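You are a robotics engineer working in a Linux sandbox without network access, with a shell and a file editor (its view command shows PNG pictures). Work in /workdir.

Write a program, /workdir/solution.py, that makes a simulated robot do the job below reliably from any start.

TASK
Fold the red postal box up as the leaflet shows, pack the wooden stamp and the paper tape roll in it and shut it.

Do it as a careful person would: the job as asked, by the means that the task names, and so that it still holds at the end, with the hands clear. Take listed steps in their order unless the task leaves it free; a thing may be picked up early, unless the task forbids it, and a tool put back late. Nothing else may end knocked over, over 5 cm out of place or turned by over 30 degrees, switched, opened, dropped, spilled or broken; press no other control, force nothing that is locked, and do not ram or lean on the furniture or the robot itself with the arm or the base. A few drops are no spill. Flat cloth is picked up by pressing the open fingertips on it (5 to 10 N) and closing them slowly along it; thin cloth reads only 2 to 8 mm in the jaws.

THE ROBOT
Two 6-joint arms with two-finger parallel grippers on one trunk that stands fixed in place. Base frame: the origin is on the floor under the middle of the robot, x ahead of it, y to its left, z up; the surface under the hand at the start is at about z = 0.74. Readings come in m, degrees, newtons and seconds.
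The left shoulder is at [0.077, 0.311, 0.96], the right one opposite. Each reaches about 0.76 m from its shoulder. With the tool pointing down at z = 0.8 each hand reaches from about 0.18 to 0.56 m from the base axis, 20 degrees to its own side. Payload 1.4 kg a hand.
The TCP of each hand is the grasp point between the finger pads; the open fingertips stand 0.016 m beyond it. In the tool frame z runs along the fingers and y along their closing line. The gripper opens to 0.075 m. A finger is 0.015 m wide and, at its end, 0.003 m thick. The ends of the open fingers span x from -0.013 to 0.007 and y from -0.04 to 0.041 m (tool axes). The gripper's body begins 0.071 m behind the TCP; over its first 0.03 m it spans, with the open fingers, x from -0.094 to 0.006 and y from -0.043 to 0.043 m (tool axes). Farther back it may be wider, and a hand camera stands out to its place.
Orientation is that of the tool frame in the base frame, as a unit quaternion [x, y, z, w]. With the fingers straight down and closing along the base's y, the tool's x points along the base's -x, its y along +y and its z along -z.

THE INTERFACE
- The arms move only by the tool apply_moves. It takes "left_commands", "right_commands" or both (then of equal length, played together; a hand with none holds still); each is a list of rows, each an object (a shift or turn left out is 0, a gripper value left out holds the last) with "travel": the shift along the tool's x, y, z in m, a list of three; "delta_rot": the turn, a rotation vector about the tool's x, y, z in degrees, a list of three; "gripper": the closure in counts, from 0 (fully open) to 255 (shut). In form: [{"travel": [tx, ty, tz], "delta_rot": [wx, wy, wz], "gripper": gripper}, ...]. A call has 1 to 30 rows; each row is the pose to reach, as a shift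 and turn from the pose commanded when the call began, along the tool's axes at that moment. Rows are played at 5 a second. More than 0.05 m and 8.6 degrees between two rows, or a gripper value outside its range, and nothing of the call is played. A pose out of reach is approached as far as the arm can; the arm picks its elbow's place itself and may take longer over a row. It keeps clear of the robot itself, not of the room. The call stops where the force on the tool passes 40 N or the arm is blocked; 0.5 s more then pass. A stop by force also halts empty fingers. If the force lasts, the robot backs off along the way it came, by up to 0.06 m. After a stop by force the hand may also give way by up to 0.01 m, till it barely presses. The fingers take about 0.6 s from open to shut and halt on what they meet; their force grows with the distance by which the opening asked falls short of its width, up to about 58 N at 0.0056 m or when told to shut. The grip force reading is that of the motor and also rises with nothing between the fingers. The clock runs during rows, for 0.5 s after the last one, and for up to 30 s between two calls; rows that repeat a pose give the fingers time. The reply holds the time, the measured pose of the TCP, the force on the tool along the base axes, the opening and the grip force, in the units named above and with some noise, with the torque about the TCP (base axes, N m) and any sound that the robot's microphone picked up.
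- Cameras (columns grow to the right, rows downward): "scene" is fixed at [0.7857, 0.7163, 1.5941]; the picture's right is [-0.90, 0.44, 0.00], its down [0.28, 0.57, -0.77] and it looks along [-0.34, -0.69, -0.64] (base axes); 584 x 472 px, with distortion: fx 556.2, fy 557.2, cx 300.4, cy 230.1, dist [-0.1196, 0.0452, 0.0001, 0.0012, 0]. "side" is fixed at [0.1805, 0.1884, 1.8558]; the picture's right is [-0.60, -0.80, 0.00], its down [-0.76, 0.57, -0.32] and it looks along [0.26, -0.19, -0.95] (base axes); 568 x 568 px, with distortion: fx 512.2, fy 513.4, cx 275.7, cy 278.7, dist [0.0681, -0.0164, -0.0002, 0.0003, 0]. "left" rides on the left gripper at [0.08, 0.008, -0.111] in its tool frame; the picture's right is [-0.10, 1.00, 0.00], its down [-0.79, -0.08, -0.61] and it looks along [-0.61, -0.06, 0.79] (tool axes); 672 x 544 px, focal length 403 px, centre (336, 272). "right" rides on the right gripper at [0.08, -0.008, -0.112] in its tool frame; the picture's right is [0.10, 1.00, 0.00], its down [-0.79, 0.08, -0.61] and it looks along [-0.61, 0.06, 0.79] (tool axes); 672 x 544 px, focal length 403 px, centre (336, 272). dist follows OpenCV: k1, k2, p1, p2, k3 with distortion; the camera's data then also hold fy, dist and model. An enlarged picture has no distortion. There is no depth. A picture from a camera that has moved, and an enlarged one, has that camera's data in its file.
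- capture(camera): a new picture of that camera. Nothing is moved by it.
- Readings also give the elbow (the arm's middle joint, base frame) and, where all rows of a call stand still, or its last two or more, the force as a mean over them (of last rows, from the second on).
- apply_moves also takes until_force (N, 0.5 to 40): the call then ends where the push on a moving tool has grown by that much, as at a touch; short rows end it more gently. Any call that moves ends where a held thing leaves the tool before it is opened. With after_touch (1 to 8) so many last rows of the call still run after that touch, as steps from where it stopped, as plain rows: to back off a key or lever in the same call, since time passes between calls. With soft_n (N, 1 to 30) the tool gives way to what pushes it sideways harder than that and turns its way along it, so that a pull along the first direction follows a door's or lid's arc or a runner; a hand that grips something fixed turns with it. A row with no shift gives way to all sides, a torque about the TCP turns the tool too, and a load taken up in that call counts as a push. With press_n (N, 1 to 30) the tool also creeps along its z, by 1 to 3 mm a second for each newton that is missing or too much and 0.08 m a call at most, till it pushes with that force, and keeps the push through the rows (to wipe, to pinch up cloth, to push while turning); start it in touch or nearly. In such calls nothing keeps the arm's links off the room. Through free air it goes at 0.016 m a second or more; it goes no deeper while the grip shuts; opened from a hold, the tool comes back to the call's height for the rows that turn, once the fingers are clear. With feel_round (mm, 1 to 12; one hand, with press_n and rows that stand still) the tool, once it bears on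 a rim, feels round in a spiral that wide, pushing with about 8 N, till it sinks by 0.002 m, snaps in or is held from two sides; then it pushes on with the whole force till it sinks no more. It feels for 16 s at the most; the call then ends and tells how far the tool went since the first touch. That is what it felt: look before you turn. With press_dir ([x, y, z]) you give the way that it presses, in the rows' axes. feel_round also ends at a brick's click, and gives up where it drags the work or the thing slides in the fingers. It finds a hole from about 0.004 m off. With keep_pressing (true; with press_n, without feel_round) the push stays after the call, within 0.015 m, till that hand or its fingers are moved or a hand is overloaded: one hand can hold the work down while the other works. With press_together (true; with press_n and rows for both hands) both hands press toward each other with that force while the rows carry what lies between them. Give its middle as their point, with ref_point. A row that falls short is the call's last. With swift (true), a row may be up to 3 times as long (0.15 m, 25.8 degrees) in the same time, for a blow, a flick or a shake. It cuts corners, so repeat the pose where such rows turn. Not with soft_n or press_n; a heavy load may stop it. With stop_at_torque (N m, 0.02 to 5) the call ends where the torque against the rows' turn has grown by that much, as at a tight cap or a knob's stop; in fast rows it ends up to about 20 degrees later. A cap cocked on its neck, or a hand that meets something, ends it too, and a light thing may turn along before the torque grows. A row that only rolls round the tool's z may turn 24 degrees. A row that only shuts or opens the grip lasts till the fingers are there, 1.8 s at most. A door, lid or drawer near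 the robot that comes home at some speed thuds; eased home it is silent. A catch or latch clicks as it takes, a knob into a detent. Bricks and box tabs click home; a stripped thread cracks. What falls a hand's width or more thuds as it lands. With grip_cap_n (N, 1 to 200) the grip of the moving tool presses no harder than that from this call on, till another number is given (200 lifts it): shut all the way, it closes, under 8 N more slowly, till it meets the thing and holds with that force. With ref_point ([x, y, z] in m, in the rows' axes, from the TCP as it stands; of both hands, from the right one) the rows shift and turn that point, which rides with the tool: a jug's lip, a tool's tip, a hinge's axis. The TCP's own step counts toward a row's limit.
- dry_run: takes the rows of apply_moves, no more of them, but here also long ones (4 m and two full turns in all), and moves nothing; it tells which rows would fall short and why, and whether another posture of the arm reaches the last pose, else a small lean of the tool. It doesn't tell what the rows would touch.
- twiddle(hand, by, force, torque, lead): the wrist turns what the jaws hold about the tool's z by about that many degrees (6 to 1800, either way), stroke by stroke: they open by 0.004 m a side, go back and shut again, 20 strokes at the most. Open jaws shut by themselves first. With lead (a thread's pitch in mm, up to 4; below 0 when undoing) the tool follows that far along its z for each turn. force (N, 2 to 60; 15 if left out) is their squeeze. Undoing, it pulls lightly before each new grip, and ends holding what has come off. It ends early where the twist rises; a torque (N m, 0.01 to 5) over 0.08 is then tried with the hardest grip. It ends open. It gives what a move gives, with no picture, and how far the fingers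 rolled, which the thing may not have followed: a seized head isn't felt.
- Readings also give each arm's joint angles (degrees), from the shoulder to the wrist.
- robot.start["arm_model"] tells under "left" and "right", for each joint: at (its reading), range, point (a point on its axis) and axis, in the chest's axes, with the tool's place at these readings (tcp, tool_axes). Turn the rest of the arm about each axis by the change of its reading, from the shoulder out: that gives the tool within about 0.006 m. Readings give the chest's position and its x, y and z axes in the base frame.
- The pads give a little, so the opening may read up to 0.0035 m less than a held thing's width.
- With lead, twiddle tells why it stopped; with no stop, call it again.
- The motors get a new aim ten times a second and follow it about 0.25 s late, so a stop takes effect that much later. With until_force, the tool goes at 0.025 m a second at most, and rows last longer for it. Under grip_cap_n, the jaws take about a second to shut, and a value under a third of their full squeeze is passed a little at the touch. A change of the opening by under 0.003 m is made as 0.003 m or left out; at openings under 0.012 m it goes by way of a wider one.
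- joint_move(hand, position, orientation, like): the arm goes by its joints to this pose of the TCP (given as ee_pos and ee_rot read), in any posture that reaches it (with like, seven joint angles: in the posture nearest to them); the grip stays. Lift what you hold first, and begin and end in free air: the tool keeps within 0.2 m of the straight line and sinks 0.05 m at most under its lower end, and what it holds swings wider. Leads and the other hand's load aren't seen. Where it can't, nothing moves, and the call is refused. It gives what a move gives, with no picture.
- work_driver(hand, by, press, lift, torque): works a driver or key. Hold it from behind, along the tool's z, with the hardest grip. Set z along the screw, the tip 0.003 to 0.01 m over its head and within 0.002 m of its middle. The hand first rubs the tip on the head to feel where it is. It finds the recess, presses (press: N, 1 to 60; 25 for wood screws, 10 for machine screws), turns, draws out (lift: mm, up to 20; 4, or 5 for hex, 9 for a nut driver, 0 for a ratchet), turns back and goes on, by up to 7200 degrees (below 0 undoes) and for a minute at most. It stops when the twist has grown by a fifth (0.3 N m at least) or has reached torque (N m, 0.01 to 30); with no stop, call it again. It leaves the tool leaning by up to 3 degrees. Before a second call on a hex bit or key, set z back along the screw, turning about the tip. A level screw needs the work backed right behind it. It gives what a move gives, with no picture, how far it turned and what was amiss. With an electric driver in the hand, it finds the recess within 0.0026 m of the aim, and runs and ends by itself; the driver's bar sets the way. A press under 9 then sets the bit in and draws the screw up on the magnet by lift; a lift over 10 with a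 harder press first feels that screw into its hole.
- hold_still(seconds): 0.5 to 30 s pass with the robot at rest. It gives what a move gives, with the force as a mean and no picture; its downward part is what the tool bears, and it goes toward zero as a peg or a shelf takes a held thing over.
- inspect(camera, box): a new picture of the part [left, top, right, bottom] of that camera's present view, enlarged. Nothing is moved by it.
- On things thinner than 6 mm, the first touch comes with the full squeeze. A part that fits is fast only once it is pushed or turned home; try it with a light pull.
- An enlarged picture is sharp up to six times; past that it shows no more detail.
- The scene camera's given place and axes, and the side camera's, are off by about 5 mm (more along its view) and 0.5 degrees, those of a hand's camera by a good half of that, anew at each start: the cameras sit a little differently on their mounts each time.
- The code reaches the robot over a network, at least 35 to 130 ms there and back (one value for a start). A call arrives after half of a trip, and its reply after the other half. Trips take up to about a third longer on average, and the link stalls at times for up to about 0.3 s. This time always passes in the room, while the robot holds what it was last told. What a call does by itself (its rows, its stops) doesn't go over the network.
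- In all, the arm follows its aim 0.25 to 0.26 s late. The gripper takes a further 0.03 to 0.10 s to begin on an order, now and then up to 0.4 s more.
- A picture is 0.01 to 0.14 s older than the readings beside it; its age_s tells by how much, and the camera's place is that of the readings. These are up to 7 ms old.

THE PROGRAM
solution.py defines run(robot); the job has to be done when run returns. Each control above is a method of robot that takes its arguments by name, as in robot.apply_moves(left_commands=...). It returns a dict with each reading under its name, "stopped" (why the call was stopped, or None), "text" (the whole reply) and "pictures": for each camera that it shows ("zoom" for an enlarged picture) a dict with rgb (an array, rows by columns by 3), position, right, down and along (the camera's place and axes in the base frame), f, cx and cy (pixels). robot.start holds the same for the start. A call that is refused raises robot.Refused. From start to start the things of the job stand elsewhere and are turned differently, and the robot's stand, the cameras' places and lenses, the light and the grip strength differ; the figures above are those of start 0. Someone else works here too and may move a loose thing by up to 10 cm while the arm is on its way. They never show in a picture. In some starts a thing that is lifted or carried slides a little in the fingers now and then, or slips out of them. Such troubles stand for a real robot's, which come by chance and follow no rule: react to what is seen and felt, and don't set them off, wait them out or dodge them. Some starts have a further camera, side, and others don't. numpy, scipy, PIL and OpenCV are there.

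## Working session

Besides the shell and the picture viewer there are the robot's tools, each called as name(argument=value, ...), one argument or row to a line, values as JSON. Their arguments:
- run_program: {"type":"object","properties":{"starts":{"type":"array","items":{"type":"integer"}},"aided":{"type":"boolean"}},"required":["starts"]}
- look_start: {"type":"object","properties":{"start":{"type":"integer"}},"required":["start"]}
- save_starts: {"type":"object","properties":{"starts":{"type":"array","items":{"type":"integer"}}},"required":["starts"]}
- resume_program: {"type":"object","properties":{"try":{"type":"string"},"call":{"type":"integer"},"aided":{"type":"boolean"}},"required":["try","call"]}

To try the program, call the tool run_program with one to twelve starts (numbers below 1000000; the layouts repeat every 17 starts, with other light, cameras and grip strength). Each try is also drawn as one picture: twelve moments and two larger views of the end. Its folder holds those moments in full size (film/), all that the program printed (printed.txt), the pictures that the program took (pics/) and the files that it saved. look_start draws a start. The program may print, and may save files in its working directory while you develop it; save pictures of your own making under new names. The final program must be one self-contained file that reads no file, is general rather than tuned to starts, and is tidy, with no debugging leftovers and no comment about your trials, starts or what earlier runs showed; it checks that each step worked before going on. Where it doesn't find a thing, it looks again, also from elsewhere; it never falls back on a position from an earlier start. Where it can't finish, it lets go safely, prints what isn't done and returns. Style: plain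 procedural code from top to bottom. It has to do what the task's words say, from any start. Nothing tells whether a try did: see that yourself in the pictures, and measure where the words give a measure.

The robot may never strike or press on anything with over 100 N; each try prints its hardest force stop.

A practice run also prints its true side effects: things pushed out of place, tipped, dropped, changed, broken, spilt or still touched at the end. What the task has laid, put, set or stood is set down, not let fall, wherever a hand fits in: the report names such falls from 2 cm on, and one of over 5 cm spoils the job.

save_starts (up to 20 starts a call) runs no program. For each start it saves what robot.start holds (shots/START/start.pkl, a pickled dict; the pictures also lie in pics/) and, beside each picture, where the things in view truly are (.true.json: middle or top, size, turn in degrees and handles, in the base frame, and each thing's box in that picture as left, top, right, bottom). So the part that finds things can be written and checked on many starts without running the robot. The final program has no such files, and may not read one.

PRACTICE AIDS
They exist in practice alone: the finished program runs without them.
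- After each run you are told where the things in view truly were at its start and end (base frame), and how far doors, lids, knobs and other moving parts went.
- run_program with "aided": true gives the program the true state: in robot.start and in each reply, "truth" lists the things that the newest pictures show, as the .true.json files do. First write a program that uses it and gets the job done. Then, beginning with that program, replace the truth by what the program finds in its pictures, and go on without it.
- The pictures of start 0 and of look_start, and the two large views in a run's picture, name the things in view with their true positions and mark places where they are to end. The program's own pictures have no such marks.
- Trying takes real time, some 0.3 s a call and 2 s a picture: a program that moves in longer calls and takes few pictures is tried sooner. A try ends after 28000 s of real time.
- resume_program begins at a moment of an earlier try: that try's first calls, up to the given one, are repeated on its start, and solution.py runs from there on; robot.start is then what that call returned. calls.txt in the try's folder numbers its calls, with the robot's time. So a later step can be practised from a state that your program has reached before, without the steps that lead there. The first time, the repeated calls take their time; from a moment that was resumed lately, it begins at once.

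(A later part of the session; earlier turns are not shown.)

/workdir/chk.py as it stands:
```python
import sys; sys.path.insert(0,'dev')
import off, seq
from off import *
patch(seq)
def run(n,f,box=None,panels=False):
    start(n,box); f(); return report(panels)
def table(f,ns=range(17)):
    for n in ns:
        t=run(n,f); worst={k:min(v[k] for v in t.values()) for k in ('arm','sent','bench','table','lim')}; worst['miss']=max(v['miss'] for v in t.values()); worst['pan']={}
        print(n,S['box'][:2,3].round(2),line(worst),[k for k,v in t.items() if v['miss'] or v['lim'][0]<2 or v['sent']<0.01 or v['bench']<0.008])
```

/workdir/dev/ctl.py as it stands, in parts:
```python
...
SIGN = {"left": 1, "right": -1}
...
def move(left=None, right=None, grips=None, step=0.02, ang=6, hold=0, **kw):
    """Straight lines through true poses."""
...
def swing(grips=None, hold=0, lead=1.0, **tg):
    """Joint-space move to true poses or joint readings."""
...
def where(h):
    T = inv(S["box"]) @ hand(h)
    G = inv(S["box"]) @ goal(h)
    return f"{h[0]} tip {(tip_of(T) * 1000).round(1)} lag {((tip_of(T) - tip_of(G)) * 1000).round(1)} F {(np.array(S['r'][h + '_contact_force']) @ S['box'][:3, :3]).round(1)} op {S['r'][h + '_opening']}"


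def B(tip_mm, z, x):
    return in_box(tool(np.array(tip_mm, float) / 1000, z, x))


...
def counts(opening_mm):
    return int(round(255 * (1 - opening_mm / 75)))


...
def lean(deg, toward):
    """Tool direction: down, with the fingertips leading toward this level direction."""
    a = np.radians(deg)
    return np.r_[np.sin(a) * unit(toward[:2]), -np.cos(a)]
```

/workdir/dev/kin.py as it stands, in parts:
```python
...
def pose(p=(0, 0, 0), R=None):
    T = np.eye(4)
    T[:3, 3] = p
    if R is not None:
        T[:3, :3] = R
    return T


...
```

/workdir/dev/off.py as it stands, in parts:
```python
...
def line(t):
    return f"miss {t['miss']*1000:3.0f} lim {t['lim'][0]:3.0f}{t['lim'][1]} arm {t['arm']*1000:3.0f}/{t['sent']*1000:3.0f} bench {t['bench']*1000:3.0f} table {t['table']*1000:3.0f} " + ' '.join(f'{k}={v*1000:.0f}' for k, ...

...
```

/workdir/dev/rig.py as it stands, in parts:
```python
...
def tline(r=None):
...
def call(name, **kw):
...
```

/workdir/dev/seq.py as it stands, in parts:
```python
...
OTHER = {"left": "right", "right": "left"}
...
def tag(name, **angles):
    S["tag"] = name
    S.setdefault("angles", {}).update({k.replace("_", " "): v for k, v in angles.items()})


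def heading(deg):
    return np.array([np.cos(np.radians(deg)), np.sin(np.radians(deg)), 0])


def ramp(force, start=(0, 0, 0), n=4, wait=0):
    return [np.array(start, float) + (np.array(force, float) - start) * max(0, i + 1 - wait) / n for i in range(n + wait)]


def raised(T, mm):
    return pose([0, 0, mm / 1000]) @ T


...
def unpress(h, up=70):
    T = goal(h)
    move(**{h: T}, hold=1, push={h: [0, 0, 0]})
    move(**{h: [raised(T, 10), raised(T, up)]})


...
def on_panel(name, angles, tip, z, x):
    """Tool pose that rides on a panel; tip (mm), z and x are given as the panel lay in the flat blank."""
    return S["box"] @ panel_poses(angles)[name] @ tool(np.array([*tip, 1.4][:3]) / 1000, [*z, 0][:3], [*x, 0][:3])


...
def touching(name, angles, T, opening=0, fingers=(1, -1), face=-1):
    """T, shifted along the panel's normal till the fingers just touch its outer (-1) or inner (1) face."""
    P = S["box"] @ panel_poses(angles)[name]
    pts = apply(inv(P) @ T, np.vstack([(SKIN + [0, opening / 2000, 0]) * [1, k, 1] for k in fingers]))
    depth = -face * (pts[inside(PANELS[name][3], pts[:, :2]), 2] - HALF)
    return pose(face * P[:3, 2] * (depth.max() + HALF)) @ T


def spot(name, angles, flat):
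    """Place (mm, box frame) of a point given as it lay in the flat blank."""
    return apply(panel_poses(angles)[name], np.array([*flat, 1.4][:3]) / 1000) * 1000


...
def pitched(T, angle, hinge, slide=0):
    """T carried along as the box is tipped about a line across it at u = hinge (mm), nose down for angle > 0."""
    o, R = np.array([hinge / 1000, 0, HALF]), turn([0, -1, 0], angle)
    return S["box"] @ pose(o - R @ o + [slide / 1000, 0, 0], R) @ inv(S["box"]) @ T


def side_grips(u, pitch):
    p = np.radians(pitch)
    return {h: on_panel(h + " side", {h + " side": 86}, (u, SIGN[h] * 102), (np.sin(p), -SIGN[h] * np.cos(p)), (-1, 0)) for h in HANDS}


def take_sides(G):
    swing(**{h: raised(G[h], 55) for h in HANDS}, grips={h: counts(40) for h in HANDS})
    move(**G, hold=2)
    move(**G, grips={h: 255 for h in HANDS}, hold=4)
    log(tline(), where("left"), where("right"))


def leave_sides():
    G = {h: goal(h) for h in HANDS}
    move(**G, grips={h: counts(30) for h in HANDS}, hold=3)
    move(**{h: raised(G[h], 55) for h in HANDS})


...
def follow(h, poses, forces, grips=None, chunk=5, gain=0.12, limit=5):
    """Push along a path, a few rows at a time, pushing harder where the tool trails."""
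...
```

View /workdir/pics/a.png

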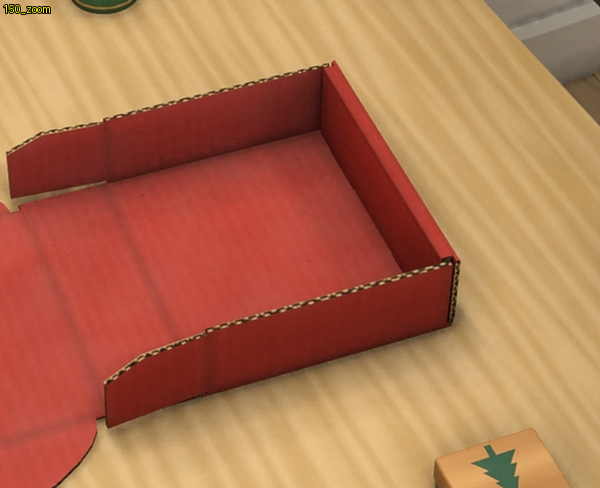

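```bash
cd /workdir
python3 - <<'E'
s=open('dev/seq.py').read()
s=s.replace('''def side_grips(u, pitch):
    p = np.radians(pitch)
    return {h: on_panel(h + " side", {h + " side": 86}''','''def side_grips(u, pitch, angle=88):
    p = np.radians(pitch)
    return {h: on_panel(h + " side", {h + " side": angle}''')
s+='''

def carry(to):
    tag("carry")
    G = side_grips(10, 5)
    take_sides(G)
    D = to @ inv(S["box"])
    move(**{h: D @ G[h] for h in HANDS}, step=0.012, ang=3, hold=3)
    S["box"] = to
    log(tline(), where("left"), where("right"))
    leave_sides()


def back_ear(h):
    o, s = OTHER[h], SIGN[h]
    name = h + " back ear"
    tag(name)
    H = B((-25, -s * 40, 2), lean(18, [0, s]), -heading(-s * 5))
    def at(a, clear=0):
        angles = {h + " side": 89, name: a}
        ahead = np.array([-np.sin(np.radians(a)), -s * np.cos(np.radians(a)), 0])
        p = spot(name, angles, (104, s * 108))
        T = touching(name, angles, B(p, lean(14, [0.6, -s]), -heading(s * 10)))
        return pose(-S["box"][:3, :3] @ ahead * clear / 1000) @ T
    swing(**{o: raised(H, 75), h: raised(at(-15, 14), 45)}, grips={o: 255, h: 255})
    move(**{o: raised(H, 8), h: at(-15, 10)}, hold=1)
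    move(**{o: H}, hold=4, push={o: ramp([0, 0, -18])})
    for a0, a1, hold in ((-15, 90, 0), (97, 160, 12)):
        move(**{h: [at(a) for a in np.arange(a0, a1 + 1, 7)]}, hold=hold)
        log(a1, tline(), where(h))
    move(**{h: [at(a) for a in range(140, 79, -12)] + [at(78, 3), raised(at(78, 3), 40)]})
    tag(name + " off", **{name: 86})
    unpress(o)
    log(tline())


def tip_back(top=72, slide=-65):
    tag("tip back")
    G = side_grips(42, 42)
    swing(**{h: raised(G[h], 55) for h in HANDS}, grips={h: counts(40) for h in HANDS})
    take_sides(G)
    def at(h, a):
        return pitched(G[h], -a, 69.2, slide * (a / top) ** 2)
    move(**{h: [at(h, a) for a in np.linspace(0, top, 13)[1:]] for h in HANDS}, push={h: [0, 0, -2] for h in HANDS}, hold=12)
    log(tline(), where("left"), where("right"))
    move(**{h: [at(h, a) for a in np.linspace(top, 0, 12)] for h in HANDS}, hold=2)
    tag("tip back off", back=35)
    leave_sides()
    log(tline())


def lid_holder(o, u, rise):
    """Pose of a fingertip on the lid when the lid and back wall are raised by so many degrees."""
    s = SIGN[o]
    p = spot("lid", dict(back=rise), (u, s * 22, 2.8))
    return B(p - [0, 0, 0.8], lean(27, [0.65, -s]), -heading(-s * 5))


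def flap(h, rise):
    o, s = OTHER[h], SIGN[h]
    tag("flap")
    def at(a, back=0, clear=0):
        angles = dict(back=back, flap=a)
        z = lean(np.interp(a, [0, 90, 150], [56, 52, 40]), [0.4, -s])
        p = spot("flap", angles, (271, s * np.interp(a, [0, 40], [54, 46]), 0))
        return touching("flap", angles, B(p, z, [-1, -0.4 * s, 0])) @ pose([0, 0, -clear / 1000])
    low = 5.5
    swing(**{o: raised(lid_holder(o, 165, rise), 60), h: pose(S["box"][:3, :3] @ [0, s * 0.06, 0.06]) @ at(0, low)}, grips={o: 255, h: 255})
    move(**{o: [raised(lid_holder(o, 165, rise), 5)] + [lid_holder(o, 165, b) for b in np.linspace(rise, low, 8)]}, hold=2)
    log(tline(), where(o))
    move(**{h: [pose(S["box"][:3, :3] @ [0, s * 0.025, 0]) @ at(0, low), at(0, low)]}, step=0.012, hold=1)
    log(tline(), where(h))
    S["angles"]["back"] = 0
    move(**{o: lid_holder(o, 165, 0), h: at(30)}, push={o: ramp([0, 0, -22]), h: ramp([0, 0, 3])}, hold=4)
    log(tline(), where(o), where(h))
    A = np.linspace(38, 166, 15)
    follow(h, [at(a) for a in A], [5 * np.array([-np.sin(np.radians(a)), 0, np.cos(np.radians(a))]) for a in A])
    call("hold_still", seconds=2)
    log(tline(), where(h))
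    move(**{h: [at(a) for a in range(150, 79, -14)] + [at(80, 0, 40)]})
    tag("flap off", flap=94)
    log(tline())
'''
open('dev/seq.py','w').write(s)
E
cat > e8.py <<'E'
from chk import *
def f():
    S['angles']={'left side':89,'right side':89,'left front ear':89,'right front ear':89,'front':90,'top':90,'inner':90}
    seq.carry(S['box']); seq.back_ear('right'); seq.back_ear('left'); seq.tip_back(); seq.flap('right',35)
for X in (.32,.35):
    print(X)
    for k,t in run(0,f,box=(X,0,0),panels=X<.33).items(): print(k,t['rows'],line(t))
E
python3 e8.py
```

```text
0.32
carry 40 miss   0 lim  23l4 arm  18/ 18 bench  56 table  97 l:left side=-1 r:right side=-1
right back ear 68 miss   0 lim  38l3 arm  48/ 51 bench  10 table  61 l:left side=-1 r:right back ear=-1 l:base=-1
right back ear off 6 miss   0 lim  40l3 arm  48/ 48 bench  26 table  61 l:base=-1 l:left side=-1
left back ear 64 miss   0 lim  38r3 arm  48/ 51 bench  10 table  61 l:left back ear=-1 r:base=-1 r:right side=-1
left back ear off 10 miss   0 lim  40r3 arm  48/ 48 bench  26 table  61 r:base=-1 r:right side=-1
tip back 74 miss   0 lim   9r4 arm  12/ 12 bench  18 table  38 l:left side=-1 l:left back ear=-0 r:right side=-1 r:right back ear=-0
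tip back off 10 miss   0 lim  22l3 arm  15/ 15 bench  21 table  38 
flap 72 miss   0 lim  34l3 arm  18/ 18 bench  50 table   1 r:lid=-1 r:flap=-1 r:right wing=-1 l:lid=-1 l:flap=-1 l:left wing=-1
0.35
carry 40 miss   0 lim  23l4 arm  24/ 24 bench  85 table  97 
right back ear 68 miss   0 lim  45r4 arm  50/ 53 bench  39 table  61 
right back ear off 6 miss   0 lim  46r4 arm  50/ 50 bench  56 table  61 
left back ear 64 miss   0 lim  45r3 arm  50/ 53 bench  39 table  61 
left back ear off 10 miss   0 lim  46l4 arm  50/ 50 bench  56 table  61 
tip back 74 miss   4 lim   0l4 arm  19/ 19 bench  48 table  38 
tip back off 10 miss   0 lim  27l3 arm  23/ 23 bench  51 table  38 
flap 72 miss   0 lim  20r3 arm  25/ 25 bench  77 table   1 
```

```bash
cd /workdir; ls; ls dev; wc -l dev/*.py; cat solution.py
```

```text
cams.py
chk.py
dev
e1.py
e2.py
e3.py
e4.py
e5.py
e6.py
e7.py
e8.py
e9.py
last.sh
ll.sh
pics
piv.py
rect.py
runs
sheet.py
shots
show.py
solution.py
start0
top.py
__pycache__
ctl.py
kin.py
model.py
off.py
rig.py
seq.py
  313 dev/ctl.py
  110 dev/kin.py
  158 dev/model.py
  167 dev/off.py
  144 dev/rig.py
  325 dev/seq.py
 1217 total
import sys; sys.path.insert(0,'/workdir/dev')
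from seq import *
def run(robot):
    begin(robot,(31,102))
    h='right'; o='left'; s=-1
    E=goal(h)
    def st(x): log(x,tline(),ang('wall top'),ang('inner wall'),where(h),S['r']['right_grip_force'])
    move(**{h:E},grips={h:255},push={h:[2,0,-8]},hold=4,grip_cap_n=10); st('cap')
    move(**{h:E},push={h:[2,0,-20]},hold=6); st('drag')
    move(**{h:hand(h)},push={h:[2,0,0]},hold=2); st('ease')
    unpress(o,80)
    T=B((-66,58,50),lean(18,[0,s]),BACK)
    move(**{o:[raised(T,35),raised(T,6)]},hold=1)
    for f in (10,20,30):
        move(**{o:T},push={o:[0,0,-f]},hold=5); st(f); log(where(o))
    move(**{h:goal(h)},grips={h:counts(28)},hold=4,grip_cap_n=200); st('open')
    unpress(o,40); st('off')
    move(**{h:raised(goal(h),80)},hold=1)
    swing(left=park_pose('left'),right=park_pose('right')); st('end')
    shot(w=0.13)
```

```bash
cd /workdir; cat dev/kin.py dev/model.py dev/rig.py
```

```text
import numpy as np
from scipy.spatial.transform import Rotation

HANDS = ("left", "right")
JOINTS = [0, 1, 3, 4, 5, 6]
ARM = {}


def unit(v):
    v = np.asarray(v, float)
    return v / np.linalg.norm(v)


def rot(vec):
    x, y, z = vec
    a = (x * x + y * y + z * z) ** 0.5
    if a < 1e-12:
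        return np.eye(3)
    k = np.array([[0, -z, y], [z, 0, -x], [-y, x, 0]]) / a
    return np.eye(3) + np.sin(a) * k + (1 - np.cos(a)) * (k @ k)


def turn(axis, degrees):
    return rot(unit(axis) * np.radians(degrees))


def rotvec(R):
    w = np.array([R[2, 1] - R[1, 2], R[0, 2] - R[2, 0], R[1, 0] - R[0, 1]]) / 2
    s, c = np.linalg.norm(w), (np.trace(R) - 1) / 2
    if s < 1e-4:
        return w if c > 0 else Rotation.from_matrix(R).as_rotvec()
    return w * np.arctan2(s, c) / s


def pose(p=(0, 0, 0), R=None):
    T = np.eye(4)
    T[:3, 3] = p
    if R is not None:
        T[:3, :3] = R
    return T


def inv(T):
    return pose(-T[:3, :3].T @ T[:3, 3], T[:3, :3].T)


def apply(T, pts):
    return np.asarray(pts, float) @ T[:3, :3].T + T[:3, 3]


def load_arms(start):
    chest = np.round(start["chest position"], 3)
    for h in HANDS:
        m = start["arm_model"][h]
        axes = Rotation.from_matrix(np.array(m["tool_axes"]).T).as_matrix()
        ARM[h] = dict(at=np.radians(m["at"])[JOINTS], range=np.radians(m["range"])[JOINTS],
                      point=np.array(m["point"])[JOINTS] + chest,
                      axis=np.array([unit(m["axis"][j]) for j in JOINTS]),
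                      tool=pose(np.array(m["tcp"]) + chest, axes))


def forward(h, q):
    """Tool pose, joint points and joint axes at joint angles q."""
    arm = ARM[h]
    R, p = np.eye(3), np.zeros(3)
    points, axes = np.empty((6, 3)), np.empty((6, 3))
    for j in range(6):
        points[j], axes[j] = R @ arm["point"][j] + p, R @ arm["axis"][j]
        R = R @ rot(arm["axis"][j] * (q[j] - arm["at"][j]))
        p = points[j] - R @ arm["point"][j]
    return pose(p, R) @ arm["tool"], points, axes


def jacobian(T, points, axes):
    return np.vstack([np.cross(axes, T[:3, 3] - points).T, axes.T])


def inverse(h, T, q, steps=30, shift=0):
    """Joint angles for tool pose T, found from q, and by how much (m) they miss it."""
    q = np.array(q, float)
    lo, hi = ARM[h]["range"].T + shift
    w = np.array([1, 1, 1, 0.2, 0.2, 0.2])
    for _ in range(steps):
        F, points, axes = forward(h, q)
        e = np.r_[T[:3, 3] - F[:3, 3], rotvec(T[:3, :3] @ F[:3, :3].T)] * w
        if np.linalg.norm(e) < 1e-5:
            break
        J = jacobian(F, points, axes) * w[:, None]
        dq = np.linalg.solve(J.T @ J + 1e-5 * np.eye(6), J.T @ e)
        q = np.clip(q + dq * min(1, 0.5 / (np.abs(dq).max() + 1e-9)), lo, hi)
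    return q, np.linalg.norm(e)


def read_pose(r, h):
    return pose(r[h + "_ee_pos"], Rotation.from_quat(r[h + "_ee_rot"]).as_matrix())


def read_joints(r, h):
    return np.radians(r[h + "_joint angles"])[JOINTS]


def frame(z, x):
    """Orientation with its z along z and its x as near to x as it can be."""
    z = unit(z)
    x = unit(np.asarray(x, float) - z * np.dot(x, z))
    return np.column_stack([x, np.cross(z, x), z])


def blend(A, B, t):
    return pose(A[:3, 3] + t * (B[:3, 3] - A[:3, 3]), rot(t * rotvec(B[:3, :3] @ A[:3, :3].T)) @ A[:3, :3])
import cv2
import numpy as np
from kin import *

HALF = 0.0014


def blank():
    """Panels of the blank, lying flat: name -> parent, hinge point, hinge axis, outline (mm; x to the lid, y to the left)."""
    def both(half):
        return half + [(x, -y) for x, y in half[::-1]]
    panels = {
        "base": (None, (0, 0), (0, 1), both([(-69.2, 81.6), (69.2, 81.6)])),
        "front": ("base", (-69.2, 0), (0, 1), both([(-117.1, 82.4), (-75, 82.4), (-69.2, 81.2)])),
        "top": ("front", (-117.1, 0), (0, 1), both([(-123.8, 78.1), (-117.1, 78.3)])),
        "inner": ("top", (-123.8, 0), (0, 1), both([(-168.4, 26.5), (-171.2, 29), (-171.2, 60), (-168.4, 62.5), (-168.4, 75.3), (-123.8, 78.1)])),
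        "back": ("base", (69.2, 0), (0, -1), both([(69.2, 81), (117.1, 81)])),
        "lid": ("back", (117.1, 0), (0, -1), both([(117.1, 77.2), (243.8, 77.2)])),
        "flap": ("lid", (243.8, 0), (0, -1), both([(243.8, 71.6), (283.2, 60)])),
    }
    for h, s in (("left", 1), ("right", -1)):
        def own(pts):
            return [(x, s * y) for x, y in pts[::s]]
        panels[h + " side"] = ("base", (0, s * 81.6), (s, 0), own([(-66, 128.4), (66, 128.4), (66, 81.6), (-66, 81.6)]))
        panels[h + " front ear"] = (h + " side", (-65.7, 0), (0, 1), own([(-124.5, 116.4), (-105, 126.6), (-66, 126.6), (-66, 84), (-124.5, 84)]))
        panels[h + " back ear"] = (h + " side", (65.7, 0), (0, -1), own([(66, 126.6), (101, 126.6), (120.5, 116.4), (120.5, 84), (66, 84)]))
        panels[h + " wing"] = ("lid", (0, s * 76.8), (s, 0), own([(122.8, 76.8), (124.4, 84), (129.5, 92), (138, 100), (150, 107.7), (166, 116), (222, 116), (236.8, 76.8)]))
    return {n: (p, np.array([*o, 0]) / 1000 + [0, 0, HALF], np.array([*a, 0.0]), np.array(pts) / 1000) for n, (p, o, a, pts) in panels.items()}


PANELS = blank()
NAMES = list(PANELS)
SLOTS = [np.array([(-64.5, a), (-59.8, a), (-59.8, b), (-64.5, b)]) / 1000 for a, b in ((26.6, 63), (-63, -26.6))]


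def panel_poses(angles):
    """Where each panel's flat place has gone, in the box's frame, with the creases at these angles (degrees)."""
    poses = {}
    for n, (parent, origin, axis, _) in PANELS.items():
        R = turn(axis, angles.get(n, 0.0))
        poses[n] = poses[parent] @ pose(origin - R @ origin, R) if parent else np.eye(4)
    return poses


def inside(poly, pts):
    a, b = poly, np.roll(poly, -1, 0)
    x, y = pts[:, :1], pts[:, 1:2]
    dy = np.where(b[:, 1] == a[:, 1], 1e-12, b[:, 1] - a[:, 1])
    return (((a[:, 1] > y) != (b[:, 1] > y)) & (x < a[:, 0] + (y - a[:, 1]) * (b[:, 0] - a[:, 0]) / dy)).sum(1) % 2 == 1


def rim_samples(spacing=0.003):
    """Points along the cut edges of the blank: panel number, flat place, outward normal."""
    rows = []
    for i, n in enumerate(NAMES):
        for poly in [PANELS[n][3]] + (SLOTS if n == "base" else []):
            for a, b in zip(poly, np.roll(poly, -1, 0)):
                k = max(1, int(np.linalg.norm(b - a) / spacing))
                d = unit(b - a)
                rows += [(i, *(a + (b - a) * (j + 0.5) / k), -d[1], d[0]) for j in range(k)]
    rows = np.array(rows)
    beyond = rows[:, 1:3] + 0.0007 * rows[:, 3:5]
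    joined = np.any([inside(PANELS[n][3], beyond) for n in NAMES], 0) & ~np.any([inside(s, beyond) for s in SLOTS], 0)
    return rows, joined


RIM, JOINED = rim_samples()


def camera_pose(pic):
    return pose(pic["position"], Rotation.from_matrix(np.column_stack([pic["right"], pic["down"], pic["along"]])).as_matrix())


def project(pic, pts):
    """Pixels of points given in the camera's frame."""
    z = np.maximum(pts[..., 2], 1e-3)
    x, y = pts[..., 0] / z, pts[..., 1] / z
    if "dist" in pic:
        k1, k2, p1, p2, k3 = pic["dist"]
        r2 = np.minimum(x * x + y * y, 1.0)
        g = 1 + r2 * (k1 + r2 * (k2 + r2 * k3))
        x, y = x * g + 2 * p1 * x * y + p2 * (r2 + 2 * x * x), y * g + p1 * (r2 + 2 * y * y) + 2 * p2 * x * y
    return np.stack([pic["f"] * x + pic["cx"] - 0.5, pic.get("fy", pic["f"]) * y + pic["cy"] - 0.5], -1)


def sample(img, px):
    return cv2.remap(img, px[..., 0].astype(np.float32), px[..., 1].astype(np.float32), cv2.INTER_LINEAR, borderMode=cv2.BORDER_REPLICATE)


def redness(rgb):
    """About 1 on the red card, 0 elsewhere; and a mask of the dark grey robot."""
    f = cv2.GaussianBlur(rgb.astype(np.float32), (0, 0), 0.6)
    r, g, b = f[..., 0], f[..., 1], f[..., 2]
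    red = np.clip(((r - g) - (g - b)) / (r + 25), -0.2, 0.7)
    grey = ((r - g) < 0.25 * r + 3) & (f.max(2) < 110) & ((r - b) < 25)
    grey = cv2.dilate(cv2.morphologyEx(grey.astype(np.uint8), cv2.MORPH_OPEN, np.ones((9, 9))), np.ones((5, 5)))
    return red, grey


def fit_flat(pic, box_in_cam, reaches=(40, 24, 12, 6, 4, 4), sigma=(0.02, 0.1)):
    red, grey = redness(pic["rgb"])
    rim = RIM[~JOINED]
    P = np.c_[rim[:, 1:3], np.full(len(rim), 2 * HALF)]
    N = np.c_[rim[:, 3:5], np.zeros(len(rim))]
    T, T0 = box_in_cam.copy(), box_in_cam
    H, W = red.shape
    for reach in reaches:
        C = apply(T, P)
        px = project(pic, C)
        tang = project(pic, apply(T, P + 1e-4 * np.cross([0, 0, 1], N))) - px
        out = project(pic, apply(T, P + 1e-4 * N)) - px
        n = np.c_[tang[:, 1], -tang[:, 0]]
        n *= (np.sign((n * out).sum(1)) / (np.linalg.norm(n, axis=1) + 1e-12))[:, None]
        s = np.arange(-reach - 3, reach + 3.01, 0.5)
        line = px[:, None] + s[None, :, None] * n[:, None]
        v = sample(red, line)
        bad = (sample(grey.astype(np.float32), line) > 0) | (line[..., 0] < 1) | (line[..., 1] < 1) | (line[..., 0] > W - 2) | (line[..., 1] > H - 2)
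        d = np.zeros_like(v)
        d[:, 3:-3] = v[:, :-6] - v[:, 6:]
        d[cv2.dilate(bad.astype(np.uint8), np.ones((1, 9))) > 0] = 0
        k = np.argmax(d * np.exp(-0.5 * (s / reach) ** 2), 1).clip(1, len(s) - 2)
        i = np.arange(len(k))
        a, b, c = d[i, k - 1], d[i, k], d[i, k + 1]
        off = s[k] + 0.25 * np.clip((a - c) / np.minimum(a - 2 * b + c, -1e-6), -1, 1)
        ok = (b > 0.18) & (C[:, 2] > 0.03) & ~bad[:, len(s) // 2]
        target = px + off[:, None] * n
        if ok.sum() < 8:
            return T, 0, 9, target[ok]
        for _ in range(4):
            C = apply(T, P[ok])
            p0 = project(pic, C)
            res = ((target[ok] - p0) * n[ok]).sum(1)
            mid = np.array([0, 0, 0.15])
            J = np.stack([((project(pic, C + 1e-5 * (e if j < 3 else np.cross(e, C - mid))) - p0) * n[ok]).sum(1) / 1e-5
                          for j, e in enumerate(np.r_[np.eye(3), np.eye(3)])], 1)
            w = 1 / (1 + (res / (reach / 5)) ** 2) / (reach / 3) ** 2
            D = T @ inv(T0)
            prior = np.diag(np.repeat(1 / np.array(sigma) ** 2, 3))
            x = np.r_[apply(D, mid) - mid, rotvec(D[:3, :3])]
            dx = np.linalg.solve(J.T @ (J * w[:, None]) + prior, J.T @ (w * res) - prior @ x)
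            R = rot(dx[3:])
            T = pose(mid - R @ mid + dx[:3], R) @ T
    return T, int(ok.sum()), float(np.median(np.abs(res))), target[ok]


def draw(pic, T, angles={}, pts=None, img=None, col=(0, 255, 255)):
    im = np.ascontiguousarray(pic["rgb"][..., ::-1]) if img is None else img
    poses = panel_poses(angles)
    for n in NAMES:
        for poly in [PANELS[n][3]] + (SLOTS if n == "base" else []):
            for a, b in zip(poly, np.roll(poly, -1, 0)):
                C = apply(T @ poses[n], [[*a, 2 * HALF], [*b, 2 * HALF]])
                if C[:, 2].min() > 0.02:
                    p = (project(pic, C) * 8).round().astype(int)
                    cv2.line(im, tuple(map(int, p[0])), tuple(map(int, p[1])), col, 1, cv2.LINE_AA, 3)
    if pts is not None:
        for p in pts: cv2.circle(im, tuple(int(x) for x in (p * 8).round()), 10, (255, 0, 0), -1, cv2.LINE_AA, 3)
    return im
import pickle, copy, os, glob
import numpy; numpy.set_printoptions(suppress=True)
import numpy as np
from kin import *

S = {}
LOG = []
_f = []

def log(*a):
    if not _f: _f.append(open('log.txt', 'a'))
    s = ' '.join(np.array2string(x, precision=4, suppress_small=True, max_line_width=200) if isinstance(x, np.ndarray) else (f'{x:.4g}' if isinstance(x, float) else str(x)) for x in a)
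    _f[0].write(f"[{S.get('n',0)}] " + s + '\n'); _f[0].flush()

def short(n): return ''.join(w[0] for w in n.replace('red postal box', '').split()) or 'box'

def truth(r=None):
    r = r or S['r']
    return {t['name'].replace('red postal box ', ''): t for t in r.get('truth', [])}

def tline(r=None):
    th = truth(r)
    out = []
    for n, t in th.items():
        if 'now' in t:
            if abs(t['now'] - S.setdefault('told', {}).get(n, 0)) > 1.5:
                S['told'][n] = t['now']; out.append(f"{n.replace('left ','L').replace('right ','R').replace(' ','')}={t['now']:.0f}")
        elif n == 'red postal box':
            b = f"box={t['centre'][0]:.3f},{t['centre'][1]:.3f},{t['yaw']+90:.0f},t{t['tilt']}"
            if S.get('toldbox') != b: out.insert(0, b)
            S['toldbox'] = b
    return ' '.join(out)

def begin(robot, resume=None):
    S['robot'] = robot
    if resume:
        d = glob.glob(f'/workdir/runs/{resume[0]:03d}_*')[0]
        st = pickle.load(open(f'{d}/st/{resume[1]}.pkl', 'rb'))
        S.update(st['S']); ARM.update(st['ARM'])
        S['r'] = robot.start
        os.makedirs('st', exist_ok=True)
        return
    r = robot.start
    load_arms(r)
    S.update(r=r, n=0, cmd={h: read_pose(r, h) for h in HANDS}, grip={h: 0 for h in HANDS}, start={k: v for k, v in r.items()})
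    os.makedirs('st', exist_ok=True)
    snap()

def snap():
    d = {k: v for k, v in S.items() if k not in ('robot', 'start')}
    d['r'] = {k: v for k, v in S['r'].items() if k != 'pictures'}
    pickle.dump(dict(S=d, ARM=ARM), open(f"st/{S['n']}.pkl", 'wb'))

def call(name, **kw):
    S['n'] += 1
    r = getattr(S['robot'], name)(**kw)
    if 'left_ee_pos' in r: S['r'] = r
    else: S['r'] = dict(S['r'], truth=r.get('truth', []))
    if r.get('stopped'): log('STOPPED', r['stopped'][:90])
    for k in r:
        if not (k.startswith(('left_', 'right_', 'chest')) or 'joints allow' in k or 'times;' in k or k.startswith(('stops so far', 'stopped')) or k in ('text', 'clock', 'truth', 'pictures', 'taken')): log('KEY', k[:40], str(r[k])[:110])
    snap()
    return r

def picture(cam, box=None):
    r = call('inspect', camera=cam, box=[int(b) for b in box]) if box is not None else call('capture', camera=cam)
    return r['pictures']['zoom' if box is not None else cam]

def meas(h): return read_pose(S['r'], h)

def play(paths, grips=None, **kw):
    """paths: hand -> list of absolute commanded poses, one per row."""
    n = max(len(p) for p in paths.values())
    for a in range(0, n, 30):
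        args = {}
        last = {}
        for h, p in paths.items():
            C = S['cmd'][h]
            rows = []
            for i in range(a, min(n, a + 30)):
                T = p[min(i, len(p) - 1)]
                D = inv(C) @ T
                row = dict(travel=[float(x) for x in D[:3, 3]], delta_rot=[float(x) for x in np.degrees(rotvec(D[:3, :3]))])
                if grips and h in grips:
                    g = grips[h]
                    row['gripper'] = int(g[min(i, len(g) - 1)] if np.ndim(g) else g)
                    S['grip'][h] = row['gripper']
                rows.append(row)
            last[h] = T
            args[h + '_commands'] = rows
        S['cmd'].update(last)
        r = call('apply_moves', **args, **kw)
        if r.get('stopped'):
            for h in paths: S['cmd'][h] = meas(h)
            snap()
            return r
    return r

def steps_between(A, B, step, ang):
    return int(max(1, np.ceil(np.linalg.norm(B[:3, 3] - A[:3, 3]) / step - 1e-6), np.ceil(np.degrees(np.linalg.norm(rotvec(B[:3, :3] @ A[:3, :3].T))) / ang - 1e-6)))

def go(left=None, right=None, grips=None, step=0.03, ang=8, hold=0, **kw):
    """Each of left/right: a pose or list of waypoints (equal length)."""
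    tg = {h: (list(t) if isinstance(t, (list, tuple)) else [t]) for h, t in (('left', left), ('right', right)) if t is not None}
    paths = {h: [] for h in tg}
    prev = {h: S['cmd'][h] for h in tg}
    for k in range(max(len(t) for t in tg.values())):
        nxt = {h: t[min(k, len(t) - 1)] for h, t in tg.items()}
        n = max(steps_between(prev[h], nxt[h], step, ang) for h in tg)
        for h in tg: paths[h] += [blend(prev[h], nxt[h], (i + 1) / n) for i in range(n)]
        prev = nxt
    for h in tg: paths[h] += [paths[h][-1]] * hold
    return play(paths, grips, **kw)

def err(h):
    M, C = meas(h), S['cmd'][h]
    return np.r_[(M[:3, 3] - C[:3, 3]) * 1000, np.degrees(rotvec(M[:3, :3] @ C[:3, :3].T))].round(1)


def jgo(grips=None, hold=0, seeds={}, **tg):
    """Joint-space move to poses."""
    qs = {}
    for h, T in tg.items():
        q0, _ = inverse(h, S['cmd'][h], read_joints(S['r'], h))
        q1, e = (T, 0) if np.ndim(T) == 1 else inverse(h, T, seeds.get(h, np.radians([20, 40, 90, 30, 90, 0])), 60)
        if e > 1e-3: log('UNREACHABLE', h, e, np.degrees(q1))
        qs[h] = q0, q1
    n = 1
    while True:
        paths = {h: [forward(h, a + (b - a) * i / n)[0] for i in range(n + 1)] for h, (a, b) in qs.items()}
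        if all(steps_between(A, B, 0.04, 8) == 1 for p in paths.values() for A, B in zip(p, p[1:])): break
        n += 1
    return play({h: p[1:] + [p[-1]] * hold for h, p in paths.items()}, grips)


class Abort(Exception): pass

def ang(n):
    t = truth().get(n)
    return t['now'] if t else float('nan')

def need(c, what=''):
    if not c:
        log('ABORT', what); raise Abort(what)
```

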